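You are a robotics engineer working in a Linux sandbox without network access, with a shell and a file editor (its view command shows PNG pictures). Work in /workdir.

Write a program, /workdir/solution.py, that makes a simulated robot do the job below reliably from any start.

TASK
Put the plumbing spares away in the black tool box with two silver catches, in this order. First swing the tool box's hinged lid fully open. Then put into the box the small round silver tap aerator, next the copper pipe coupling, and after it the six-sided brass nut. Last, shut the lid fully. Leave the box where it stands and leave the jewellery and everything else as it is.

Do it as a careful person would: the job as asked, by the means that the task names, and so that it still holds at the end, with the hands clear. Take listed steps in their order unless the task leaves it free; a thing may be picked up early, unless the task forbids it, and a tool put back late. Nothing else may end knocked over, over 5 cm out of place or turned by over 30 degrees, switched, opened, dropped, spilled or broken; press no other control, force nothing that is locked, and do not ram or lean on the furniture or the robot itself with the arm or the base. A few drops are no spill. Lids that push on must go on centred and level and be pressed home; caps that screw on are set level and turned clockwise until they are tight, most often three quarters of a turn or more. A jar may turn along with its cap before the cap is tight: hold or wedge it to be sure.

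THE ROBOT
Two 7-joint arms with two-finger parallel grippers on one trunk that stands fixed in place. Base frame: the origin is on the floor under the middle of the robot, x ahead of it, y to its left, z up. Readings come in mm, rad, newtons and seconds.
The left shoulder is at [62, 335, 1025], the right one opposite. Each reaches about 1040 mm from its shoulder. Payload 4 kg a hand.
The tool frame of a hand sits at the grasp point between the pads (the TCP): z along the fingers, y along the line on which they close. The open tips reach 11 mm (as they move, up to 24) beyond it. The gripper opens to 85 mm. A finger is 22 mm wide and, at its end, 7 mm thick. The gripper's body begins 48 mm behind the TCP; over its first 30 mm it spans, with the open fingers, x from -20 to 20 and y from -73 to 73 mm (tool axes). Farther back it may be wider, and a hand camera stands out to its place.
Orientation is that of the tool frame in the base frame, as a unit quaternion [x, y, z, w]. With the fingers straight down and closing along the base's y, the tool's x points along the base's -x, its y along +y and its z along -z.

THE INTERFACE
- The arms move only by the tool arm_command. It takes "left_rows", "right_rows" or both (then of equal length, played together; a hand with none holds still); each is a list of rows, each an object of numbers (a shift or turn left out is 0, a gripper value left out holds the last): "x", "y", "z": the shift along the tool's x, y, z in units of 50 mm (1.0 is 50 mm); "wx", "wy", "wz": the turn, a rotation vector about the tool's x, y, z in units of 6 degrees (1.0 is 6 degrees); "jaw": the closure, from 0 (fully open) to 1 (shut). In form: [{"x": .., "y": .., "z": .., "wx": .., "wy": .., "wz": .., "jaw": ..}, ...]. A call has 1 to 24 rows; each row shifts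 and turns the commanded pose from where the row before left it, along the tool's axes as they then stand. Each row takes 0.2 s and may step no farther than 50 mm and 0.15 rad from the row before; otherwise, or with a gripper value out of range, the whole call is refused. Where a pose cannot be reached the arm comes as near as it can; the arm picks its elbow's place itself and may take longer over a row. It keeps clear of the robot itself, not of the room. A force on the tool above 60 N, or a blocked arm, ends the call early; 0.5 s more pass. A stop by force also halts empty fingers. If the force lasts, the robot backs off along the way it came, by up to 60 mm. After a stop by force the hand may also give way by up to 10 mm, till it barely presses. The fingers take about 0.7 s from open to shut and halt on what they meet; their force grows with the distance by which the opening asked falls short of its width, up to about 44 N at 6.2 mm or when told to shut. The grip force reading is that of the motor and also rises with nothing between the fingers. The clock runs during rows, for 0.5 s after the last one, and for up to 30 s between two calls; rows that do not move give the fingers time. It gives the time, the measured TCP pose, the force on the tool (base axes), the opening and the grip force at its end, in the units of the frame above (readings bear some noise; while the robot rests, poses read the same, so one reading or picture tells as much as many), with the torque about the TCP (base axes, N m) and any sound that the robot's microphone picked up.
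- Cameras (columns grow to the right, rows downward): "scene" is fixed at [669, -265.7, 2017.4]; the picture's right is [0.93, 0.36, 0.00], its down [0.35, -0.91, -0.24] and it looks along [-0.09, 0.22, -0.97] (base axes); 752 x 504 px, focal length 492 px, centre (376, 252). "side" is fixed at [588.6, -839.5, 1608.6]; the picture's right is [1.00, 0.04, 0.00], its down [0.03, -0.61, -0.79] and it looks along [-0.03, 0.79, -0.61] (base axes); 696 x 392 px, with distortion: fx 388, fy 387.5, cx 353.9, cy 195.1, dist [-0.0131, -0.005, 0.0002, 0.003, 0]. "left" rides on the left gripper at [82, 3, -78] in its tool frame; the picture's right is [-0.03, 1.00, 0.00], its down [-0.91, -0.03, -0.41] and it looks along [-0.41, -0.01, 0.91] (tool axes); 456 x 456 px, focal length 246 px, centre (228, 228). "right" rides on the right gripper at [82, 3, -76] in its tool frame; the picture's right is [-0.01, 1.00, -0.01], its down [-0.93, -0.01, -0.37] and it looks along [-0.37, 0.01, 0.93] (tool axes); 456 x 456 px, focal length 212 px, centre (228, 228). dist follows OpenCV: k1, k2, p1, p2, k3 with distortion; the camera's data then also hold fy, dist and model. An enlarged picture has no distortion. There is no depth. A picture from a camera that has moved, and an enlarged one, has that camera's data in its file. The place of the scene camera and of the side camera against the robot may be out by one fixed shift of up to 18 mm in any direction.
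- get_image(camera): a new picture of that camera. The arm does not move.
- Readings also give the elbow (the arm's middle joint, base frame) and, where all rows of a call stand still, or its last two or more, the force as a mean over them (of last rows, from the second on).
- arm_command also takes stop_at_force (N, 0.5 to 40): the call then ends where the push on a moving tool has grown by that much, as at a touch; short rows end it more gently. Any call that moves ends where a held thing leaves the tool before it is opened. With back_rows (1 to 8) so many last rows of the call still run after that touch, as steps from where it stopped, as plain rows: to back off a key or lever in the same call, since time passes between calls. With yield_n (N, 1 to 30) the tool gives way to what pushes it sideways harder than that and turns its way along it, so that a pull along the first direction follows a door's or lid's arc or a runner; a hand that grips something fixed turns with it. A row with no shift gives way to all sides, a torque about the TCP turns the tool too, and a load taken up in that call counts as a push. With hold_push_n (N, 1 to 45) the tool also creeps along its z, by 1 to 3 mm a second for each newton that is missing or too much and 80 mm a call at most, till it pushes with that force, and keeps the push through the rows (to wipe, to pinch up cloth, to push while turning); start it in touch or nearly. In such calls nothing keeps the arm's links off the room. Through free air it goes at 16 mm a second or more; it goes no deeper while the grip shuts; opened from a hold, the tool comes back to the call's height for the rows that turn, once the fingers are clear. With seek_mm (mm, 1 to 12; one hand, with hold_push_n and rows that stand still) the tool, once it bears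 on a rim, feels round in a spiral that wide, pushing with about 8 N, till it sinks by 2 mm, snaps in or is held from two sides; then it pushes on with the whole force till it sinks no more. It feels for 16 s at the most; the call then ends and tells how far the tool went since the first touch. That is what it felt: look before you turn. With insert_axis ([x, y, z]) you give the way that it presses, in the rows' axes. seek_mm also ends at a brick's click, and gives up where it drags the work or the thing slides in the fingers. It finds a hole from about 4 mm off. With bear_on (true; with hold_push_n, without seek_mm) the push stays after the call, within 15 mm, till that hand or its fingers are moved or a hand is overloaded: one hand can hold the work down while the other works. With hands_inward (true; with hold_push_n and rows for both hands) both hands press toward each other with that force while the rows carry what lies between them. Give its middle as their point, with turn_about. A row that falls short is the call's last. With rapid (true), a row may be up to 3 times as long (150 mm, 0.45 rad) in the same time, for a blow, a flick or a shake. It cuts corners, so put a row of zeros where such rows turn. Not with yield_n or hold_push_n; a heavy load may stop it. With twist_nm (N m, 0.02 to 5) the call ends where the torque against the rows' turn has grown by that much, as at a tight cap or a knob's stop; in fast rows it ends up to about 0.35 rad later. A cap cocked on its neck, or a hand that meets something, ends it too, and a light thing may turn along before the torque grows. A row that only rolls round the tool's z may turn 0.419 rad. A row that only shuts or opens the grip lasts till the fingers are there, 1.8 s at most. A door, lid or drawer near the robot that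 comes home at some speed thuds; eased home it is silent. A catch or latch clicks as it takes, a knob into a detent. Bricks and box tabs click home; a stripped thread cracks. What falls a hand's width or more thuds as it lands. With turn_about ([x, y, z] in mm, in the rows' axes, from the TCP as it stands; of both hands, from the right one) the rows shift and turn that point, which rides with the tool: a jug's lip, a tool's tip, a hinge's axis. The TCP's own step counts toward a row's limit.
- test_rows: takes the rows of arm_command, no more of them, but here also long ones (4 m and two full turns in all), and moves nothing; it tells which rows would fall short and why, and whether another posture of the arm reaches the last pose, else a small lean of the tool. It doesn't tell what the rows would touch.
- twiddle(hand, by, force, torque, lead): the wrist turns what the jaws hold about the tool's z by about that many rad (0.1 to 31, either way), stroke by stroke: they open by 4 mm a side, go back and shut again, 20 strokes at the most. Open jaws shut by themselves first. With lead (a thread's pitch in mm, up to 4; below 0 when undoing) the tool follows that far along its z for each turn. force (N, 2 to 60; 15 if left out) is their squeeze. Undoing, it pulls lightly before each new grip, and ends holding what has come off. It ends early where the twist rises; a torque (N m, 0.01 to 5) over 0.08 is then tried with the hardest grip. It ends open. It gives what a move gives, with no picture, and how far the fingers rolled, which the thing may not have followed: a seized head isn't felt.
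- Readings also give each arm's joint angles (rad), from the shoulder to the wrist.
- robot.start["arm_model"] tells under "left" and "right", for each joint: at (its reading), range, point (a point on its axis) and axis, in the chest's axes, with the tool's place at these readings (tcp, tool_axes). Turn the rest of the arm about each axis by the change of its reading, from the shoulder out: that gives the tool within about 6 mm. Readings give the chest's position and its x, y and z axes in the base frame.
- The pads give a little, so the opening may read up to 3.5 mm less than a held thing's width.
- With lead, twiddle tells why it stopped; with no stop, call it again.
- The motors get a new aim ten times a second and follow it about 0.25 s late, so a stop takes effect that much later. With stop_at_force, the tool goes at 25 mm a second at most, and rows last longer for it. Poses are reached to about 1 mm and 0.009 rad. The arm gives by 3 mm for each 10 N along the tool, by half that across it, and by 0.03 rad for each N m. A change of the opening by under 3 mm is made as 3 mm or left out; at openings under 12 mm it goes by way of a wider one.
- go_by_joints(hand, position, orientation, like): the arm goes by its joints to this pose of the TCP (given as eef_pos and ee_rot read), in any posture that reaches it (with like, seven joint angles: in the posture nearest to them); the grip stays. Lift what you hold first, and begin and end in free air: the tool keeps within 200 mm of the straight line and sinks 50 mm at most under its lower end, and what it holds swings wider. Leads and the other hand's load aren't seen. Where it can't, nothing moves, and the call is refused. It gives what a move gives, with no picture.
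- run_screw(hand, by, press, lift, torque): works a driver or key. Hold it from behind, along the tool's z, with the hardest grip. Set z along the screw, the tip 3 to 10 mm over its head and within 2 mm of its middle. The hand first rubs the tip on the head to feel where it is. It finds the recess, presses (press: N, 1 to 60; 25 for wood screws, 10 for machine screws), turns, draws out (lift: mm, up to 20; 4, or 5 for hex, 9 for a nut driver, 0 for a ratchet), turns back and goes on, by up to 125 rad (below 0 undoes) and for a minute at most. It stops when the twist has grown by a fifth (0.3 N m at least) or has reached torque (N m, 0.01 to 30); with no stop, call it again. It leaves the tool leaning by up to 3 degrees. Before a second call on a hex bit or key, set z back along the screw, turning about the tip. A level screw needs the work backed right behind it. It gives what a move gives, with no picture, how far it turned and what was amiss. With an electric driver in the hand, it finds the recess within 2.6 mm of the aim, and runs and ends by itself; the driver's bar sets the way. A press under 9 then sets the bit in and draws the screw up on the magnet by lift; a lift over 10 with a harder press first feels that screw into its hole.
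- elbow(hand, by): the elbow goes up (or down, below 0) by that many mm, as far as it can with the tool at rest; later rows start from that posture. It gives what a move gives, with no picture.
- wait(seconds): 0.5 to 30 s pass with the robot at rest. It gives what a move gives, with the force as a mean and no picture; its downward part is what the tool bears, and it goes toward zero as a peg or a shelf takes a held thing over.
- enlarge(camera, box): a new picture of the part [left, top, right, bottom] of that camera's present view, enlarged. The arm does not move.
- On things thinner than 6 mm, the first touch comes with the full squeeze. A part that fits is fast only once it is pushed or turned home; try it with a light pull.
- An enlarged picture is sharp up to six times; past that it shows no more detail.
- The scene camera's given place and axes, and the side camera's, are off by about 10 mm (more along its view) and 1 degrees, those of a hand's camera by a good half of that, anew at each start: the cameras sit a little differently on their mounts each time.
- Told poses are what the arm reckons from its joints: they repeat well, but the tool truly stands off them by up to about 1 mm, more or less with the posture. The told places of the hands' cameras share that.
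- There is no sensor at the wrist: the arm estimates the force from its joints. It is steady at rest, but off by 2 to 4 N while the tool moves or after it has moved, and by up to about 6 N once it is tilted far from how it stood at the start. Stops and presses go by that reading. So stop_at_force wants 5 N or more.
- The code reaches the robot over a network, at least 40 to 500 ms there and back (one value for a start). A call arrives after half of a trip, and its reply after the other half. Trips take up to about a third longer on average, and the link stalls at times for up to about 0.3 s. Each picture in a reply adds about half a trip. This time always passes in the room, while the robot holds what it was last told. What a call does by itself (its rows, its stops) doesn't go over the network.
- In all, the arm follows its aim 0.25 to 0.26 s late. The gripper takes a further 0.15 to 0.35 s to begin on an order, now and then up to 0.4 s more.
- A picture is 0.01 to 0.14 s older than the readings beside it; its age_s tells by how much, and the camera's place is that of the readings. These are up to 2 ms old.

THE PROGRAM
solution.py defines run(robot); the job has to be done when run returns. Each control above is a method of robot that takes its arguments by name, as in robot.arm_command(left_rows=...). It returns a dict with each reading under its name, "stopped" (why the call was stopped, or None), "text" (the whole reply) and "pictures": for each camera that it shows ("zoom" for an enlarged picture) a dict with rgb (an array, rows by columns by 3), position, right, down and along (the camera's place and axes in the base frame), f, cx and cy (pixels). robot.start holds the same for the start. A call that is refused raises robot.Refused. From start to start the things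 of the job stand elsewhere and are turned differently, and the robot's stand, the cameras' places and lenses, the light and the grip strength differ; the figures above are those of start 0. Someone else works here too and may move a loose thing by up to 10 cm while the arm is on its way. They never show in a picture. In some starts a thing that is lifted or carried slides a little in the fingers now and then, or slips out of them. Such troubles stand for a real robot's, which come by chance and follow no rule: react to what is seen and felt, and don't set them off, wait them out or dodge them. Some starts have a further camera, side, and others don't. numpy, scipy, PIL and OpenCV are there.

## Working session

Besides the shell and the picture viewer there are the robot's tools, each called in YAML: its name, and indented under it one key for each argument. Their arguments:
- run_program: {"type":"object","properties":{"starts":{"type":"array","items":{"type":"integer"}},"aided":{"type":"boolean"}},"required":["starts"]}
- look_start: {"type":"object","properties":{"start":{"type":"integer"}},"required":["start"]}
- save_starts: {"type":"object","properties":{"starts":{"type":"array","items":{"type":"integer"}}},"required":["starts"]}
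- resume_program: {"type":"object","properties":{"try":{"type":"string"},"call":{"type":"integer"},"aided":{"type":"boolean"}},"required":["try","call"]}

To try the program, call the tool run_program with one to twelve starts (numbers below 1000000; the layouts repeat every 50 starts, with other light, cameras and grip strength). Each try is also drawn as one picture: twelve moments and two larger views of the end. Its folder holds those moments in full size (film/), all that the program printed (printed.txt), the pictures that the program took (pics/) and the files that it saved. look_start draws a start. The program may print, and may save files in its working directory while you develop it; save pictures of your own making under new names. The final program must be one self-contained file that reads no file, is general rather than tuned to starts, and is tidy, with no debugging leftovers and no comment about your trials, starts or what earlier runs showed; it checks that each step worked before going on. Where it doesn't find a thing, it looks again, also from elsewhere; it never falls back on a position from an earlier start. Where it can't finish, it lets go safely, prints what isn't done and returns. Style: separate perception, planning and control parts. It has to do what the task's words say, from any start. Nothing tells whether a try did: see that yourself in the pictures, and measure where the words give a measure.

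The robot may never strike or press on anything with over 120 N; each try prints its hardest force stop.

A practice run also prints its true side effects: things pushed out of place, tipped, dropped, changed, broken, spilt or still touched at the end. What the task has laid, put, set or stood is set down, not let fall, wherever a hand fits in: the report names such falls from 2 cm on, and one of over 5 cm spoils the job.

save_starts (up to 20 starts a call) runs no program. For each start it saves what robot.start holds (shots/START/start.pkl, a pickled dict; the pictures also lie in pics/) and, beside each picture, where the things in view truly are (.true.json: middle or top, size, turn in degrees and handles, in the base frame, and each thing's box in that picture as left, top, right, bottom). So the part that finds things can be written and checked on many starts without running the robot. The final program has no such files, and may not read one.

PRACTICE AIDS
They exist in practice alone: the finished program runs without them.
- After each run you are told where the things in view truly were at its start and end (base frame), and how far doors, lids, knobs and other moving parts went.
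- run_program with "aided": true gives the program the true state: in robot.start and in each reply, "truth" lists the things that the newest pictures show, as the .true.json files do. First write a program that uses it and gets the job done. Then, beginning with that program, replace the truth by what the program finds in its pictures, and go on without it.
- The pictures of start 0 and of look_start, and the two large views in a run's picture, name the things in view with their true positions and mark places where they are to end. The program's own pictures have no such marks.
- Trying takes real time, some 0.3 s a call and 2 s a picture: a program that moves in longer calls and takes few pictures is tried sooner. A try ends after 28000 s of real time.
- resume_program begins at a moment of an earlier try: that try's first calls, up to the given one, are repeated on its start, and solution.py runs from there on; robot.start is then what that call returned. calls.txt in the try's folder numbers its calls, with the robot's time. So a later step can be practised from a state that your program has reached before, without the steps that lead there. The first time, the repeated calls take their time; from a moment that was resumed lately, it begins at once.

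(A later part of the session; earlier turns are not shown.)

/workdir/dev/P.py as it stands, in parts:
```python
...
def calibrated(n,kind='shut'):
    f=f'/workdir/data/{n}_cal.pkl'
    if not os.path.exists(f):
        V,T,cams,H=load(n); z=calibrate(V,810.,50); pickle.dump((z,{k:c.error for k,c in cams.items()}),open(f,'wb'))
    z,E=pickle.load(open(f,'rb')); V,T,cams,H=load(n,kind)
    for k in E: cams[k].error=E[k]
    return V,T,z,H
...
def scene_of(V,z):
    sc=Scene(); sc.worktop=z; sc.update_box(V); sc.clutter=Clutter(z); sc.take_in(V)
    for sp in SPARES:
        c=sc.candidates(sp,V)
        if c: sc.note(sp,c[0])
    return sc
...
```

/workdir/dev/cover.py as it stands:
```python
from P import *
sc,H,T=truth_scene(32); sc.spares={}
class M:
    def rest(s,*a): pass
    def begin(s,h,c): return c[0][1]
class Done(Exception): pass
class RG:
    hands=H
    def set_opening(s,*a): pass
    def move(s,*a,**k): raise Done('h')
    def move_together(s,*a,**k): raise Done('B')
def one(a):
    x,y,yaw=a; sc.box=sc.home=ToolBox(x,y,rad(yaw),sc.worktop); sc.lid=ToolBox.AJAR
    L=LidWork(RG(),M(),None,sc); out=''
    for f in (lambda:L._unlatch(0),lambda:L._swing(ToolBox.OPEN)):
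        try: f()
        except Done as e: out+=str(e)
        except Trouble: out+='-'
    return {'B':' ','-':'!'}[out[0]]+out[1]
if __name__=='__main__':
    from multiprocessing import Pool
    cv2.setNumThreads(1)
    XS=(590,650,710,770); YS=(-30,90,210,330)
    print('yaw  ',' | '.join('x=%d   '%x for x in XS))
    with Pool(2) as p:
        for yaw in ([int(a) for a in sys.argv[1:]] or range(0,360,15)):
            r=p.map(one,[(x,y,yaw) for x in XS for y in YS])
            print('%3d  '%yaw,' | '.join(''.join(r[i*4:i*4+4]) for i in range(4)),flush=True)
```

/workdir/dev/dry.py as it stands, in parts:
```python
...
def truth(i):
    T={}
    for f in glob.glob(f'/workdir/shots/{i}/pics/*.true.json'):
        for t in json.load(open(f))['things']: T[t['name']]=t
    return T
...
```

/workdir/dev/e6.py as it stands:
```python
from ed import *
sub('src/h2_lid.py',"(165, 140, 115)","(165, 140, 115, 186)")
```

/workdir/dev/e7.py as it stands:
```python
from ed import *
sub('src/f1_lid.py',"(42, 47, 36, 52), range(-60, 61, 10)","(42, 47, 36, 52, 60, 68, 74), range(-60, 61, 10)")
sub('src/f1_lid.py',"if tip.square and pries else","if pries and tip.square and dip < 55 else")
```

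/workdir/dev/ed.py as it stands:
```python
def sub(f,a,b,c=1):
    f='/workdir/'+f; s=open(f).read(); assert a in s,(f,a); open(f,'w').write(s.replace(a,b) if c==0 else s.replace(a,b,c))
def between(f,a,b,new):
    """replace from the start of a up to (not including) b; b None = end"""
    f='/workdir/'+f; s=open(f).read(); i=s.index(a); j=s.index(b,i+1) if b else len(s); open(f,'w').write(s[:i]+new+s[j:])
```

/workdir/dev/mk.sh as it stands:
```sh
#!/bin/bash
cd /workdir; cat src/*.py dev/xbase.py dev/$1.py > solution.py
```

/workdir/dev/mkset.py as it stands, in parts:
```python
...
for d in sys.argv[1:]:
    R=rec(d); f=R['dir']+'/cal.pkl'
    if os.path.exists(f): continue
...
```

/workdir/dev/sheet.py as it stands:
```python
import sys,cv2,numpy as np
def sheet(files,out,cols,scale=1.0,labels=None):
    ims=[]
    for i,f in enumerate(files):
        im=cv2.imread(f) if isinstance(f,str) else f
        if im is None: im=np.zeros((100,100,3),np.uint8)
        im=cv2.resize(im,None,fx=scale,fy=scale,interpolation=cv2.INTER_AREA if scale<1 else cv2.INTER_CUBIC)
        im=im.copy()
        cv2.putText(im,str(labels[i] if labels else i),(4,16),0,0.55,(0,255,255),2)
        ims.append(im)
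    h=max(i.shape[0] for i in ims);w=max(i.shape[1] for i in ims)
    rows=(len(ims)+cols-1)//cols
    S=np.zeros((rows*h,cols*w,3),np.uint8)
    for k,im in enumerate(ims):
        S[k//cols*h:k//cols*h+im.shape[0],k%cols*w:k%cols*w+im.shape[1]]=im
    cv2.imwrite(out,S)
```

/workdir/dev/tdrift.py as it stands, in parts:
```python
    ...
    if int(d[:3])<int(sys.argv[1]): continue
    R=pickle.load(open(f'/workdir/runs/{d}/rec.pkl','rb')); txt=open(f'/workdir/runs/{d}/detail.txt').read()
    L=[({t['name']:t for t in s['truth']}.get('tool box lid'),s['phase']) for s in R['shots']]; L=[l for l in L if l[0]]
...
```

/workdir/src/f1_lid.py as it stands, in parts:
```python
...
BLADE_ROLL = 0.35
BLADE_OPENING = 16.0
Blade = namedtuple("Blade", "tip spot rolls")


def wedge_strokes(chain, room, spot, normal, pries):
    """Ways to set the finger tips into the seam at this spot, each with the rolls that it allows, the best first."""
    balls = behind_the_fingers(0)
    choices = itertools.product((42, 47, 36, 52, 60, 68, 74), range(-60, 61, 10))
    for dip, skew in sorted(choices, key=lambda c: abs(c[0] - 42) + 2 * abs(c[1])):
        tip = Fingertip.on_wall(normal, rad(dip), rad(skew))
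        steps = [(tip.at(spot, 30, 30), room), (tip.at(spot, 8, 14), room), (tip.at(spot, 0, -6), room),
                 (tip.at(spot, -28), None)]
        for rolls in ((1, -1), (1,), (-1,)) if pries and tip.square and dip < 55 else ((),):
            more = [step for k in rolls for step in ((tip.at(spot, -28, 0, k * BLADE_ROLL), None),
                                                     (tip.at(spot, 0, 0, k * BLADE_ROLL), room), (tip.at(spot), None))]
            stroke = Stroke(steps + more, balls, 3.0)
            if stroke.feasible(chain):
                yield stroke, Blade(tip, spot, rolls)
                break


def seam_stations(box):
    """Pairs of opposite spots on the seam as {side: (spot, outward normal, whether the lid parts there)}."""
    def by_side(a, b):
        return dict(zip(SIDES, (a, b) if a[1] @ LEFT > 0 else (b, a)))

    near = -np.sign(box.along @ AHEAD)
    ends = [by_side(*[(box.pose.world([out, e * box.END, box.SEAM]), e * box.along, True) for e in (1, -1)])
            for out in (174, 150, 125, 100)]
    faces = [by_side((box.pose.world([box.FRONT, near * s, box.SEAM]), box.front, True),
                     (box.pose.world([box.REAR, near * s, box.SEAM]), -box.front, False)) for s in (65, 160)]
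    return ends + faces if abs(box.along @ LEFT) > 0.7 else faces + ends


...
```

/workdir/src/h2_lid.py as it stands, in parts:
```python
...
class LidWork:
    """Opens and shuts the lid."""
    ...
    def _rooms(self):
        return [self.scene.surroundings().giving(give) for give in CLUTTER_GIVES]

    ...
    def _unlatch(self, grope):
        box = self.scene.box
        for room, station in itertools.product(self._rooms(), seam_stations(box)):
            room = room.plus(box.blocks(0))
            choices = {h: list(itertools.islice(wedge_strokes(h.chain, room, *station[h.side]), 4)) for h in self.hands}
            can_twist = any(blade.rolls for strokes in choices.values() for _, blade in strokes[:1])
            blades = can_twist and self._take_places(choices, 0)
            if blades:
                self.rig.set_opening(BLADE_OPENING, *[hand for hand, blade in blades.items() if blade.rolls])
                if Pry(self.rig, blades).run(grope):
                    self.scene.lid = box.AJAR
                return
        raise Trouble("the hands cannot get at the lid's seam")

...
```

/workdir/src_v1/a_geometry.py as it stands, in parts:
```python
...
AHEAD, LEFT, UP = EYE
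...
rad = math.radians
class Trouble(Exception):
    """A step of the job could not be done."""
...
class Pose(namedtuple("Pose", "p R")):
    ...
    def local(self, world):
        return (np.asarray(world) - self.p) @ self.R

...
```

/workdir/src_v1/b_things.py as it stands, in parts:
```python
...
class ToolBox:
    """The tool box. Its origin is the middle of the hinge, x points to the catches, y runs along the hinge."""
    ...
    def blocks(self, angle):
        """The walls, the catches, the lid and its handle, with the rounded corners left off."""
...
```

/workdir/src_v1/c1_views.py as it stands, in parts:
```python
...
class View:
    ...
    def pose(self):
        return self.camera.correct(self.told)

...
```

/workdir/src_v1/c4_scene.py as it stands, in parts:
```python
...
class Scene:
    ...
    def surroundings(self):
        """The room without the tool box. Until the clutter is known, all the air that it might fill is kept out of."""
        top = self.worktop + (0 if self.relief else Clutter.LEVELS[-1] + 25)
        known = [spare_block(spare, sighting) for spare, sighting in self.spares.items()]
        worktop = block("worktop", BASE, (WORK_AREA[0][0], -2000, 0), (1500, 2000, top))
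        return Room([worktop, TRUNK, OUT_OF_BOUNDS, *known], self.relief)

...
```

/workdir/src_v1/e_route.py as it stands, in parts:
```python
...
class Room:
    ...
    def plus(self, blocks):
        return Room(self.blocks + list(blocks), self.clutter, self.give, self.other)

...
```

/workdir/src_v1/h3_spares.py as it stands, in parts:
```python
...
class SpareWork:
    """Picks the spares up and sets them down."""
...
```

```bash
cd /workdir/dev && export OMP_NUM_THREADS=1 OPENBLAS_NUM_THREADS=1 && time python3 cover.py
```

```text
yaw   x=590    | x=650    | x=710    | x=770   
  0    B B B B |  B B B B |  B B B B | !B B B!B
 15    B B B B |  B B B B |  B B B B |  B B B!B
 30    B B B B |  B B B B |  B B B B |  h B B -
 45    B B B B |  h B B h | !h!h!h!h | !h!h!h!h
 60    h h h!h |  h h!h!h |  h!h!h!h | !h!h!h!h
 75    h h h h |  h h h h |  h h h!h |  h h h!h
 90    h h h h |  h h h h |  h h h h |  h h h h
105    h h h h |  h h h h |  h h h h |  h h h h
120    B B B h |  h h h h |  h h h h |  h h h h
135    B!B B B |  B B B h |  h h h h |  - - - -
150    B B B B |  B B B B |  B B B - |  B B - -
165    B B B B |  B B B B |  B B B B |  B B B B
180    B B B B |  B B B B |  B B B B |  B B B B
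195    B B B B |  B B B B |  B B B B |  B B B -
210    B B B B |  B B B B |  B B B - |  B - - -
225    B B B B |  B B B - |  h - - - |  - - - -
240    B B h h |  h h h h |  h h h - |  h h h -
255    h h h h |  h h h h |  h h h h |  h h h h
270    h h h h |  h h h h |  h h h h |  h h h h
285    h h h h |  h h h h |  h h h h |  h h h h
300    h h h h |  h h h h |  h h!h!h | !h!h!h!h
315    B B h!h |  B h!h!h | !h!h!h!h | !h!h!h!h
330    B B B B |  B B B h |  B B h!h |  B h!h!h
345    B B B B |  B B B B |  B B B B |  B B B h
real	2m17.244s
user	4m11.980s
sys	0m0.123s
```

```bash
cd /workdir/dev && export OMP_NUM_THREADS=1 OPENBLAS_NUM_THREADS=1 && cat > holes.py <<'E'
from cover import *
for x,y,yaw in [(775, 201, 9), (628, 241, 59), (565, 360, 57), (783, 217, 4), (677, 315, 62), (740, 218, -31)]:
    sc.box=box=ToolBox(x,y,rad(yaw),sc.worktop); room=sc.surroundings().plus(box.blocks(0))
    print(x,y,yaw)
    for st in seam_stations(box):
        o=[]
        for k,h in H.items():
            r=list(itertools.islice(wedge_strokes(h.chain,room,*st[k]),30))
            o.append((k,box.pose.local(st[k][0])[:2].round().tolist(),len(r),[(round(math.degrees(math.asin(-b.tip.R[2,2]))),b.tip.square,b.rolls) for _,b in r[:1]], any(b.rolls for _,b in r)))
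        print('   ',o)
E
python3 holes.py
```

```text
775 201 9
    [('left', [174.0, 199.0], 23, [(39, False, ())], False), ('right', [174.0, -199.0], 15, [(35, False, ())], False)]
    [('left', [150.0, 199.0], 23, [(39, False, ())], False), ('right', [150.0, -199.0], 16, [(35, False, ())], False)]
    [('left', [125.0, 199.0], 30, [(41, False, ())], False), ('right', [125.0, -199.0], 20, [(39, False, ())], False)]
    [('left', [100.0, 199.0], 30, [(41, False, ())], False), ('right', [100.0, -199.0], 23, [(39, False, ())], False)]
    [('left', [211.0, 65.0], 0, [], False), ('right', [2.0, 65.0], 30, [(42, True, ())], False)]
    [('left', [211.0, 160.0], 0, [], False), ('right', [2.0, 160.0], 21, [(41, False, ())], False)]
628 241 59
    [('left', [211.0, 65.0], 25, [(68, True, ())], False), ('right', [2.0, 65.0], 30, [(42, True, ())], False)]
    [('left', [211.0, 160.0], 30, [(60, True, ())], False), ('right', [2.0, 160.0], 30, [(42, True, ())], False)]
    [('left', [174.0, 199.0], 30, [(42, True, (1,))], True), ('right', [174.0, -199.0], 0, [], False)]
    [('left', [150.0, 199.0], 30, [(42, True, (1,))], True), ('right', [150.0, -199.0], 0, [], False)]
    [('left', [125.0, 199.0], 30, [(47, True, (1,))], True), ('right', [125.0, -199.0], 0, [], False)]
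    [('left', [100.0, 199.0], 30, [(41, False, ())], False), ('right', [100.0, -199.0], 0, [], False)]
565 360 57
    [('left', [211.0, 65.0], 22, [(68, True, ())], False), ('right', [2.0, 65.0], 30, [(42, True, ())], False)]
    [('left', [211.0, 160.0], 30, [(60, True, ())], False), ('right', [2.0, 160.0], 30, [(42, True, ())], False)]
    [('left', [174.0, 199.0], 30, [(42, True, (1, -1))], True), ('right', [174.0, -199.0], 0, [], False)]
    [('left', [150.0, 199.0], 30, [(42, True, (1, -1))], True), ('right', [150.0, -199.0], 0, [], False)]
    [('left', [125.0, 199.0], 30, [(42, True, (1,))], True), ('right', [125.0, -199.0], 0, [], False)]
    [('left', [100.0, 199.0], 30, [(42, True, (1,))], True), ('right', [100.0, -199.0], 0, [], False)]
783 217 4
    [('left', [174.0, 199.0], 16, [(35, False, ())], False), ('right', [174.0, -199.0], 16, [(35, False, ())], False)]
    [('left', [150.0, 199.0], 20, [(48, False, ())], False), ('right', [150.0, -199.0], 20, [(39, False, ())], False)]
    [('left', [125.0, 199.0], 23, [(39, False, ())], False), ('right', [125.0, -199.0], 22, [(39, False, ())], False)]
    [('left', [100.0, 199.0], 25, [(39, False, ())], False), ('right', [100.0, -199.0], 26, [(41, False, ())], False)]
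    [('left', [211.0, 65.0], 0, [], False), ('right', [2.0, 65.0], 26, [(42, True, ())], False)]
    [('left', [211.0, 160.0], 0, [], False), ('right', [2.0, 160.0], 15, [(39, False, ())], False)]
677 315 62
    [('left', [211.0, 65.0], 17, [(71, False, ())], False), ('right', [2.0, 65.0], 30, [(42, True, ())], False)]
    [('left', [211.0, 160.0], 30, [(68, True, ())], False), ('right', [2.0, 160.0], 30, [(42, True, ())], False)]
    [('left', [174.0, 199.0], 30, [(42, True, (1, -1))], True), ('right', [174.0, -199.0], 0, [], False)]
    [('left', [150.0, 199.0], 30, [(42, True, (1, -1))], True), ('right', [150.0, -199.0], 0, [], False)]
    [('left', [125.0, 199.0], 30, [(42, True, (1,))], True), ('right', [125.0, -199.0], 0, [], False)]
    [('left', [100.0, 199.0], 30, [(42, True, (1,))], True), ('right', [100.0, -199.0], 0, [], False)]
740 218 -31
    [('left', [174.0, 199.0], 0, [], False), ('right', [174.0, -199.0], 30, [(42, True, (-1,))], True)]
    [('left', [150.0, 199.0], 0, [], False), ('right', [150.0, -199.0], 30, [(42, True, (-1,))], True)]
    [('left', [125.0, 199.0], 0, [], False), ('right', [125.0, -199.0], 30, [(42, True, (1, -1))], True)]
    [('left', [100.0, 199.0], 0, [], False), ('right', [100.0, -199.0], 30, [(42, True, (1, -1))], True)]
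    [('left', [2.0, -65.0], 30, [(42, True, ())], False), ('right', [211.0, -65.0], 0, [], False)]
    [('left', [2.0, -160.0], 30, [(42, True, ())], False), ('right', [211.0, -160.0], 13, [(28, False, ())], False)]
```

```bash
cd /workdir/dev && export OMP_NUM_THREADS=1 OPENBLAS_NUM_THREADS=1 && ls ../runs/*/cal.pkl | sed 's#.*runs/##;s#/cal.pkl##' | tr '\n' ' '; echo; ls ../runs/*/rec.pkl | sed 's#.*runs/##;s#/rec.pkl##' | tr '\n' ' '; df -h /workdir | tail -1; cat mkset.py last.py
```

```text
036_start100 036_start54 036_start55 036_start61 037_start115 037_start116 037_start56 037_start58 037_start60 037_start77 038_start107 038_start110 038_start129 038_start53 038_start59 038_start69 038_start70 038_start74 038_start76 038_start78 039_start52 039_start62 039_start63 039_start64 039_start67 039_start68 039_start69 039_start70 040_start107 040_start110 040_start115 040_start53 040_start62 040_start71 040_start72 040_start73 040_start75 040_start76 042_start179 043_start176 043_start177 043_start215 043_start229 043_start79 
036_start100 036_start54 036_start55 036_start61 037_start115 037_start116 037_start56 037_start58 037_start60 037_start77 038_start107 038_start110 038_start129 038_start53 038_start59 038_start69 038_start70 038_start74 038_start76 038_start78 039_start52 039_start62 039_start63 039_start64 039_start67 039_start68 039_start69 039_start70 040_start107 040_start110 040_start115 040_start53 040_start62 040_start71 040_start72 040_start73 040_start75 040_start76 041_start115 041_start150 041_start152 041_start154 041_start155 041_start156 041_start157 041_start158 041_start159 041_start160 041_start166 041_start170 042_start161 042_start162 042_start163 042_start164 042_start166 042_start167 042_start168 042_start169 042_start173 042_start174 042_start178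 042_start179 043_start153 043_start171 043_start176 043_start177 043_start179 043_start208 043_start212 043_start215 043_start229 043_start79 /dev/vda        252G  6.0G   76G   8% /
"""calibrates each recorded run once; saves camera errors, casts, worktop"""
from P import *
for d in sys.argv[1:]:
    R=rec(d); f=R['dir']+'/cal.pkl'
    if os.path.exists(f): continue
    ev=R['events'][0][1]; sc=Scene(); sc.cameras=R['cams']
    V=[R['V'][i] for i in ev]; ok=sc.establish(V)
    t=[T for T in R['T'] if 'tool box lid' in T]
    if t: sc.establish(V,tbox(t[0]).worktop)
    pickle.dump(dict(z=sc.worktop,cams={k:(c.error,c.cast) for k,c in sc.cameras.items()},bare=sc.clutter.bare,edge=sc.clutter.front_edge),open(f,'wb'))
    print(d,ok,sc.worktop,len(R['V']))
"""the last enlarged picture with the lid open and the one with it shut, for each run given"""
import sys,glob,cv2,numpy as np
cols=[]
for d in sys.argv[1:]:
    z=sorted(glob.glob(d+'/pics/*_zoom.png'))[-2:]
    ims=[cv2.resize(np.clip((cv2.imread(f)/255.)**.65*255,0,255).astype(np.uint8),(390,262) if len(sys.argv)>3 else (752,504),interpolation=cv2.INTER_AREA) for f in z]
    cv2.putText(ims[0],d.split('start')[-1],(5,22),0,.8,(0,255,255),2)
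    cols.append(np.hstack(ims))
if len(cols)>2:
    if len(cols)%2: cols.append(cols[0]*0)
    cols=[np.hstack(cols[i:i+2]) for i in range(0,len(cols),2)]
cv2.imwrite('/workdir/dev/o.png',np.vstack(cols))
```

```bash
cd /workdir/dev && export OMP_NUM_THREADS=1 OPENBLAS_NUM_THREADS=1 && (timeout 560 python3 tplan.py 036_start100 036_start54 036_start55 036_start61 037_start116 037_start56 037_start58 040_start107 040_start110 040_start53 038_start59 039_start69 039_start70 038_start74 > t1.txt 2>&1 & timeout 560 python3 tplan.py 043_start176 043_start177 043_start215 043_start229 038_start78 039_start52 040_start62 039_start63 039_start64 039_start67 039_start68 040_start71 040_start72 040_start73 040_start75 > t2.txt 2>&1; wait); cat t1.txt t2.txt; ls ../data | tr '\n' ' '; ls -d ../runs/*start1 ../runs/*start51 ../runs/*start101
```

```text
Traceback (most recent call last):
  File "/workdir/dev/tplan.py", line 11, in <module>
    for n in [int(a) for a in sys.argv[1:]]:
              ~~~^^^
ValueError: invalid literal for int() with base 10: '036_start100'
Traceback (most recent call last):
  File "/workdir/dev/tplan.py", line 11, in <module>
    for n in [int(a) for a in sys.argv[1:]]:
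              ~~~^^^
ValueError: invalid literal for int() with base 10: '043_start176'
50_cal.pkl 50_open.pkl 50_shut.pkl 51_cal.pkl 51_open.pkl 51_shut.pkl 57_cal.pkl 57_open.pkl 57_shut.pkl 65_cal.pkl 65_open.pkl 65_shut.pkl 66_cal.pkl 66_open.pkl 66_shut.pkl 79_cal.pkl 79_open.pkl 79_shut.pkl lidmean.npy ../runs/032_start1
../runs/035_start51ls: cannot access '../runs/*start101': No such file or directory
```

```bash
cd /workdir/dev && export OMP_NUM_THREADS=1 OPENBLAS_NUM_THREADS=1 && sed -i 's/for n in \[int(a) for a in sys.argv\[1:\]\]:/for n in sys.argv[1:]:/' tplan.py && (timeout 560 python3 tplan.py 036_start100 036_start54 036_start55 036_start61 037_start116 037_start56 037_start58 040_start107 040_start110 040_start53 038_start59 039_start69 039_start70 038_start74 > t1.txt 2>&1 & timeout 560 python3 tplan.py 043_start176 043_start177 043_start215 043_start229 038_start78 039_start52 040_start62 039_start63 039_start64 039_start67 039_start68 040_start71 040_start72 040_start73 040_start75 > t2.txt 2>&1; wait); cat t1.txt t2.txt
```

```text
036_start100 | t:r^5 c:r5 b:r1 4s
036_start54 | t:r6 c:l3 b:r1 3s
036_start55 | t:r1 c:r5 b:l2 3s
036_start61 | t:r1 c:r2 b:r3 7s
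037_start116 | t:r1 c:l3 b:l2 4s
037_start56 | t:r1 c:r1 b:r8 2s
037_start58 | t:r1 c:r35 b:r1 5s
040_start107 | t:l8 e20 h503 c:l24 e24 h463 b:l12 e23 h417 13s
040_start110 | t:l14 e22 h456 c:l19 e29 h482 b:r12 e19 h514 23s
040_start53 | t:r2 c:r7@660,-100 c:l^4 b:r27@660,-100 b:l^3 24s
038_start59 | t:r5 c:r3 b:r5 10s
039_start69 | t:r1 c:r4 b:l1 5s
039_start70 | t:r10 e24 h468 c:r13 e24 h507 b:r24 e29 h503 25s
038_start74 | t:r1 c:r4 b:r1 4s
043_start176 b:l23@820,260 | t:l6 e12 h378 c:r8 b:l3 32s
043_start177 | t:r1 c:r17 b:l2 6s
043_start215 | t:r9@620,-340 t:l22 e38 h490 c:r^9@620,-340 c:l^26 e16 h434 b:r4@620,-300 b:l^14 e23 h508 53s
043_start229 b:r72@820,-260 | t:r1 c:r^6 b:r3 11s
038_start78 | t:r2 c:l3 b:l1 5s
039_start52 | t:r2 c:r3 b:r4 4s
040_start62 | t:r1 c:r27 e17 h420 b:r1 10s
039_start63 | t:r1 c:r2 b:r10 4s
039_start64 | t:r1 c:r1 b:r1 8s
039_start67 | t:r2 c:r9 b:r5 3s
039_start68 | t:r6 c:r1 b:l12 5s
040_start71 | t:r2 c:r8 b:r1 3s
040_start72 | t:r1 c:r1 b:r2 7s
040_start73 | t:r2 c:r15 e11 h317 b:l14 e12 h336 14s
040_start75 | t:r1 c:r1 b:r5 3s
```

```bash
cd /workdir/dev && export OMP_NUM_THREADS=1 OPENBLAS_NUM_THREADS=1 && cat > t51.py <<'E'
from P import *
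V,T,z,H=calibrated(51); sc=scene_of(V,z); sc.lid=0.
print(z,sc.box.centre,math.degrees(sc.box.yaw),{k.name:(v.xy.round(),round(v.score,2)) for k,v in sc.spares.items()})
from dry import truth
T2=truth(1)
for k,t in {**T2,**T}.items(): print(k,{a:t[a] for a in t if a in('centre','size','yaw','top')})
E
python3 t51.py; ls ../runs/035_start51 ../runs/035_start51/pics ../shots/1/pics; tail -20 ../runs/035_start51/printed.txt
```

```text
815.7602490785376 [720.71 -33.81] 357.9674419647851 {'tap aerator': (array([ 776., -433.]), np.float64(4.99)), 'brass nut': (array([ 688., -268.]), np.float64(2.86))}
tool box lid {'centre': [726.0, -33.0, 982.0]}
scaled tap aerator {'centre': [782.0, -435.0, 825.0], 'size': [26.0, 25.0, 20.0], 'yaw': 42.0}
copper coupling {'centre': [866.0, -148.0, 825.0], 'size': [40.0, 18.0, 18.0], 'yaw': 2.0}
brass union nut {'centre': [691.0, -268.0, 822.0], 'size': [28.0, 24.0, 13.0], 'yaw': -123.0}
tin of wax {'centre': [884.0, 314.0, 853.0], 'size': [68.0, 65.0, 75.0], 'yaw': -95.0}
gilt brooch {'centre': [928.0, 591.0, 822.0], 'size': [47.0, 34.0, 14.0], 'yaw': 15.0}
silver bangle {'centre': [928.0, 702.0, 822.0], 'size': [66.0, 66.0, 14.0], 'yaw': -5.0}
descaling tablet {'centre': [908.0, 814.0, 825.0], 'size': [40.0, 30.0, 19.0], 'yaw': -13.0}
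tool box {'centre': [725.0, -33.0, 877.0], 'size': [400.0, 208.0, 123.0], 'yaw': 89.0}
weekly pill box Thursday lid {'centre': [676.0, -430.0, 844.0]}
weekly pill box Tuesday lid {'centre': [670.0, -379.0, 837.0]}
weekly pill box Wednesday lid {'centre': [672.0, -404.0, 837.0]}
weekly pill box Monday lid {'centre': [668.0, -353.0, 837.0]}
weekly pill box Friday lid {'centre': [677.0, -456.0, 837.0]}
weekly pill box Saturday lid {'centre': [679.0, -482.0, 837.0]}
weekly pill box {'centre': [677.0, -430.0, 825.0], 'size': [182.0, 36.0, 20.0], 'yaw': -85.0}
weekly pill box Sunday lid {'centre': [681.0, -508.0, 837.0]}
UV steriliser start button {'centre': [916.0, -384.0, 865.0]}
rechargeable cell {'centre': [823.0, -473.0, 822.0], 'size': [51.0, 14.0, 13.0], 'yaw': -5.0}
UV steriliser door {'centre': [917.0, -237.0, 902.0]}
../runs/035_start51:
calls.txt
film
film.png
open.pkl
pics
printed.txt
shut.pkl
solution.py

../runs/035_start51/pics:
000_left.json
000_left.png
000_right.json
000_right.png
000_scene.json
000_scene.png
000_side.json
000_side.png
006_scene.json
006_scene.png
011_left.json
011_left.png
016_left.json
016_left.png
019_left.json
019_left.png
023_left.json
023_left.png
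027_left.json
027_left.png
035_right.json
035_right.png
039_right.json
039_right.png
042_right.json
042_right.png
046_right.json
046_right.png
049_right.json
049_right.png
061_scene.json
061_scene.png
073_scene.json
073_scene.png
080_scene.json
080_scene.png
084_scene.json
084_scene.png
086_scene.json
086_scene.png
092_scene.json
092_scene.png
095_left.json
095_left.png
099_left.json
099_left.png
102_left.json
102_left.png
108_right.json
108_right.png
112_right.json
112_right.png
115_right.json
115_right.png
127_scene.json
127_scene.png
130_scene.json
130_scene.png
132_scene.json
132_scene.png
139_scene.json
139_scene.png
141_scene.json
141_scene.png
143_scene.json
143_scene.png

../shots/1/pics:
000_left.json
000_left.png
000_left.true.json
000_right.json
000_right.png
000_right.true.json
000_scene.json
000_scene.png
000_scene.true.json
000_side.json
000_side.png
000_side.true.json
wedge -0.0 [0. 0. 0.] [125. 199.  -1.] [([0.15, -0.74, -0.66], ()), ([0.02, 0.74, -0.67], (1,))]
-25 0 1.0 [193.3 h2.1 P21 z5] [196.5 h6.0 P23 z10]
UNLATCH True
clamped 3.9 [1. 0. 0.] [array([ 0.15, -0.97, -0.2 ]), array([ 0.37,  0.91, -0.2 ])] 165
swung 103.2 [1. 0. 0.]
free 105.0 [1. 0. 0.]
no view left (600, 200, 1215)
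no view right (550, -70, 1200)
clamped 104.2 [1. 0. 0.] [array([ 0.15, -0.97, -0.2 ]), array([ 0.37,  0.91, -0.2 ])] 165
swung 1.7 [ 6. -1.  0.]
free 2.3 [ 6. -1.  0.]
press 1.8 [ 6. -1.  0.] 2 7.36 [ 0.4 -0.4  5.4]
press 0.8 [ 6. -1.  0.] 7 9.760000000000002 [ 1.2 -0.4  2.4]
press -0.0 [ 6. -1.  0.] 12 11.32 [ 2.2 -0.4  0.8] heard: click
```

View /workdir/shots/1/pics/000_scene.png

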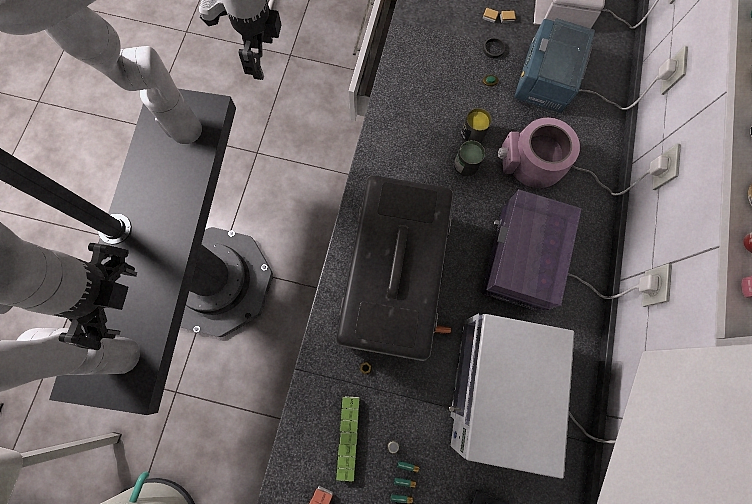

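```bash
cd /workdir/dev && export OMP_NUM_THREADS=1 OPENBLAS_NUM_THREADS=1 && python3 - <<'E'
from ed import *
sub('src/f1_lid.py','''BLADE_OPENING = 16.0
''','''BLADE_OPENING = 16.0
BLADE_DIPS, STEEP_DIPS = (42, 47, 36, 52), (60, 68)
''')
sub('src/f1_lid.py',"def wedge_strokes(chain, room, spot, normal, pries):","def wedge_strokes(chain, room, dips, spot, normal, pries):")
sub('src/f1_lid.py',"itertools.product((42, 47, 36, 52, 60, 68, 74), range","itertools.product(dips, range")
sub('src/f1_lid.py',"if pries and tip.square and dip < 55 else","if pries and tip.square else")
sub('src/f1_lid.py',"(174, 150, 125, 100)","(174, 150, 125, 100, 75)")
sub('src/h2_lid.py','''        for room, station in itertools.product(self._rooms(), seam_stations(box)):
            room = room.plus(box.blocks(0))
            choices = {h: list(itertools.islice(wedge_strokes(h.chain, room, *station[h.side]), 4)) for h in self.hands}
''','''        rooms = [room.plus(box.blocks(0)) for room in self._rooms()]
        ranges = [BLADE_DIPS + STEEP_DIPS[:count] for count in range(len(STEEP_DIPS) + 1)]
        for dips, room, station in itertools.product(ranges, rooms, seam_stations(box)):
            choices = {hand: list(itertools.islice(wedge_strokes(hand.chain, room, dips, *station[hand.side]), 4))
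                       for hand in self.hands}
''')
E
python3 boot.py
cat > xsteep.py <<'E'
E
cat xlog.py >> xsteep.py; cat >> xsteep.py <<'E'

_st=seam_stations; _ws=wedge_strokes
def seam_stations(box):
    s=_st(box)
    return [s[4]] if abs(box.along@LEFT)>0.7 else s[:2]
def wedge_strokes(chain,room,dips,spot,normal,pries):
    return _ws(chain,room,(60,) if MODE[0] and pries else dips,spot,normal,pries)
MODE=[0]
SpareWork.clear_the_lid=lambda s:None
def _open(s):
    MODE[0]=abs(s.scene.box.along@LEFT)<=0.7
    for grope in (0,8,8,11):
        s._unlatch(grope); print('steep' if MODE[0] else 'out75',grope,s.scene.lid>0)
        if s.scene.lid>0: break
    raise Trouble('end')
LidWork.open=_open
E
./mk.sh xsteep
```

```text
[(783, 217, 4, '!B'), (759, 193, 213, ' -')]
```

run_program:
  starts: [303,309,304,307]
  aided: true

```text
start 303: the program ran to its end; ended at 141 s after 50 calls; force stops 0; side effects: none; picture: runs/047_start303/film.png
truly, at the start (base frame, mm): tool box lid middle [692.0, 238.0, 973.0], turned to -0.0 degrees (shut 0.0, open 105.0); scaled tap aerator middle [607.0, -274.0, 816.0], turned -117.0 degrees; copper coupling middle [823.0, -120.0, 815.0], turned 153.0 degrees; brass union nut middle [895.0, 32.0, 813.0], turned 101.0 degrees
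truly, at the end (base frame, mm): tool box lid middle [691.0, 238.0, 977.0], turned to 2.3 degrees (shut 0.0, open 105.0); scaled tap aerator middle [607.0, -274.0, 816.0], turned -117.0 degrees; copper coupling middle [823.0, -120.0, 815.0], turned 153.0 degrees; brass union nut middle [895.0, 32.0, 813.0], turned 101.0 degrees
truly, parts that move: tool box lid turns from 0 (shut) to 105 (open) degrees: -0 at the start, -0 to 7.8 on the way, 2.3 at the end; wax warmer dial turns from 0 (shut) to 100 (open) degrees: 0 at the start, 0 to 0 on the way, 0 at the end; heated roller set switch slides from 0 (shut) to 12 (open) mm: -0 at the start, -0 to -0 on the way, -0 at the end; weekly pill box Monday lid turns from 0 (shut) to 110 (open) degrees: 14.6 at the start, -0 to 14.6 on the way, 14.6 at the end; weekly pill box Tuesday lid turns from 0 (shut) to 110 (open) degrees: -0 at the start, -0 to 21.4 on the way, -0 at the end; weekly pill box Wednesday lid turns from 0 (shut) to 110 (open) degrees: -0 at the start, -0 to -0 on the way, -0 at the end; weekly pill box Thursday lid turns from 0 (shut) to 110 (open) degrees: -0 at the start, -0 to -0 on the way, -0 at the end; weekly pill box Thursday lid turns from 0 (shut) to 110 (open) degrees: -0 at the start, -0 to -0 on the way, -0 at the end
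out75 0 True
Stopped: end. Not done: open the lid; put the tap aerator into the box; put the copper coupling into the box; put the brass nut into the box; shut the lid.

start 309: the program ran to its end; ended at 130 s after 51 calls; force stops 0; side effects: none; picture: runs/047_start309/film.png
truly, at the start (base frame, mm): tool box lid middle [611.0, 333.0, 975.0], turned to -0.0 degrees (shut 0.0, open 105.0); scaled tap aerator middle [847.0, -234.0, 818.0], turned -24.0 degrees; copper coupling middle [759.0, -31.0, 818.0], turned 55.0 degrees; brass union nut middle [826.0, -47.0, 815.0], turned -9.0 degrees
truly, at the end (base frame, mm): tool box lid middle [614.0, 336.0, 980.0], turned to 2.4 degrees (shut 0.0, open 105.0); scaled tap aerator middle [847.0, -234.0, 818.0], turned -24.0 degrees; copper coupling middle [759.0, -31.0, 818.0], turned 55.0 degrees; brass union nut middle [826.0, -47.0, 815.0], turned -9.0 degrees
truly, parts that move: tool box lid turns from 0 (shut) to 105 (open) degrees: -0 at the start, -0 to 9.3 on the way, 2.4 at the end; wax warmer dial turns from 0 (shut) to 100 (open) degrees: 0 at the start, 0 to 0 on the way, 0 at the end; heated roller set switch slides from 0 (shut) to 12 (open) mm: -0 at the start, -0 to -0 on the way, -0 at the end; weekly pill box Monday lid turns from 0 (shut) to 110 (open) degrees: -0 at the start, -0 to -0 on the way, -0 at the end; weekly pill box Tuesday lid turns from 0 (shut) to 110 (open) degrees: -0 at the start, -0 to -0 on the way, -0 at the end; weekly pill box Tuesday lid turns from 0 (shut) to 110 (open) degrees: -0 at the start, -0 to -0 on the way, -0 at the end; weekly pill box Wednesday lid turns from 0 (shut) to 110 (open) degrees: -0 at the start, -0 to -0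 on the way, -0 at the end; weekly pill box Saturday lid turns from 0 (shut) to 110 (open) degrees: 22 at the start, 22 to 22 on the way, 22 at the end
out75 0 True
Stopped: end. Not done: open the lid; put the tap aerator into the box; put the copper coupling into the box; put the brass nut into the box; shut the lid.

start 304: the program ran to its end; ended at 137 s after 51 calls; force stops 0; side effects: none; picture: runs/047_start304/film.png
truly, at the start (base frame, mm): tool box lid middle [695.0, 172.0, 979.0], turned to -0.0 degrees (shut 0.0, open 105.0); scaled tap aerator middle [744.0, -352.0, 822.0], turned 5.0 degrees; copper coupling middle [756.0, -22.0, 822.0], turned -39.0 degrees; brass union nut middle [543.0, -115.0, 819.0], turned -101.0 degrees
truly, at the end (base frame, mm): tool box lid middle [695.0, 173.0, 984.0], turned to 2.4 degrees (shut 0.0, open 105.0); scaled tap aerator middle [744.0, -352.0, 822.0], turned 5.0 degrees; copper coupling middle [756.0, -22.0, 822.0], turned -39.0 degrees; brass union nut middle [543.0, -115.0, 819.0], turned -101.0 degrees
truly, parts that move: tool box lid turns from 0 (shut) to 105 (open) degrees: -0 at the start, -0 to 4.3 on the way, 2.4 at the end; wax warmer dial turns from 0 (shut) to 100 (open) degrees: 0 at the start, 0 to 0 on the way, 0 at the end; weekly pill box Monday lid turns from 0 (shut) to 110 (open) degrees: -0 at the start, -0 to -0 on the way, -0 at the end; UV steriliser door turns from 0 (shut) to 105 (open) degrees: 0 at the start, 0 to 0 on the way, 0 at the end; weekly pill box Tuesday lid turns from 0 (shut) to 110 (open) degrees: -0 at the start, -0 to -0 on the way, -0 at the end; weekly pill box Tuesday lid turns from 0 (shut) to 110 (open) degrees: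 -0 at the start, -0 to -0 on the way, -0 at the end; weekly pill box Saturday lid turns from 0 (shut) to 110 (open) degrees: -0 at the start, -0 to -0 on the way, -0 at the end; weekly pill box Friday lid turns from 0 (shut) to 110 (open) degrees: -0 at the start, -0 to -0 on the way, -0 at the end
steep 0 True
Stopped: end. Not done: open the lid; put the tap aerator into the box; put the copper coupling into the box; put the brass nut into the box; shut the lid.

start 307: the program ran to its end; ended at 141 s after 53 calls; force stops 0; side effects: none; picture: runs/047_start307/film.png
truly, at the start (base frame, mm): tool box lid middle [621.0, 361.0, 984.0], turned to -0.0 degrees (shut 0.0, open 105.0); scaled tap aerator middle [589.0, 66.0, 827.0], turned -79.0 degrees; copper coupling middle [698.0, 160.0, 826.0], turned -26.0 degrees; brass union nut middle [773.0, -58.0, 823.0], turned 12.0 degrees; weekly pill box Monday lid middle [631.0, -373.0, 839.0], turned to -0.0 degrees (shut 0.0, open 110.0); weekly pill box Tuesday lid middle [628.0, -399.0, 839.0], turned to -0.0 degrees (shut 0.0, open 110.0); weekly pill box Wednesday lid middle [625.0, -425.0, 839.0], turned to -0.0 degrees (shut 0.0, open 110.0); weekly pill box Thursday lid middle [623.0, -451.0, 845.0], turned to 18.9 degrees (shut 0.0, open 110.0); weekly pill box Friday lid middle [618.0, -476.0, 839.0], turned to -0.0 degrees (shut 0.0, open 110.0); weekly pill box Saturday lid middle [617.0, -502.0, 846.0], turned to 20.6 degrees (shut 0.0, open 110.0); weekly pill box Sunday lid middle [670.0, -315.0, 846.0], turned to 19.9 degrees (shut 0.0, open 110.0); weekly pill box middle [623.0, -451.0, 827.0], turned -97.0 degrees; weekly pill box Friday lid middle [657.0, -265.0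, 839.0], turned to -0.0 degrees (shut 0.0, open 110.0); weekly pill box Saturday lid middle [663.0, -290.0, 839.0], turned to -0.0 degrees (shut 0.0, open 110.0); weekly pill box Wednesday lid middle [647.0, -214.0, 844.0], turned to 15.4 degrees (shut 0.0, open 110.0); weekly pill box Thursday lid middle [651.0, -240.0, 839.0], turned to -0.0 degrees (shut 0.0, open 110.0)
truly, at the end (base frame, mm): tool box lid middle [623.0, 363.0, 988.0], turned to 2.4 degrees (shut 0.0, open 105.0); scaled tap aerator middle [589.0, 66.0, 827.0], turned -79.0 degrees; copper coupling middle [698.0, 160.0, 826.0], turned -26.0 degrees; brass union nut middle [773.0, -58.0, 823.0], turned 12.0 degrees
truly, parts that move: tool box lid turns from 0 (shut) to 105 (open) degrees: -0 at the start, -0 to 4.3 on the way, 2.4 at the end; weekly pill box Monday lid turns from 0 (shut) to 110 (open) degrees: -0 at the start, -0 to -0 on the way, -0 at the end; weekly pill box Tuesday lid turns from 0 (shut) to 110 (open) degrees: -0 at the start, -0 to -0 on the way, -0 at the end; weekly pill box Wednesday lid turns from 0 (shut) to 110 (open) degrees: -0 at the start, -0 to -0 on the way, -0 at the end; weekly pill box Thursday lid turns from 0 (shut) to 110 (open) degrees: 18.9 at the start, 18.9 to 18.9 on the way, 18.9 at the end; weekly pill box Friday lid turns from 0 (shut) to 110 (open) degrees: -0 at the start, -0 to -0 on the way, -0 at the end; weekly pill box Saturday lid turns from 0 (shut) to 110 (open) degrees: 20.6 at the start, 20.6 to 20.6 on the way, 20.6 at the end; weekly pill box Sunday lid turns from 0 (shut) to 110 (open) degrees: 19.9 at the start, -0 to 19.9 on the way, -0 at the end
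steep 0 True
Stopped: end. Not done: open the lid; put the tap aerator into the box; put the copper coupling into the box; put the brass nut into the box; shut the lid.
```

```bash
cd /workdir/dev && python3 - <<'E'
from ed import *
sub('src/f1_lid.py',"(174, 150, 125, 100, 75)","(174, 150, 125, 100, 75, 55)")
E
./mk.sh xlog; awk 'length>120' ../src/*.py
```

```text
(no output)
```

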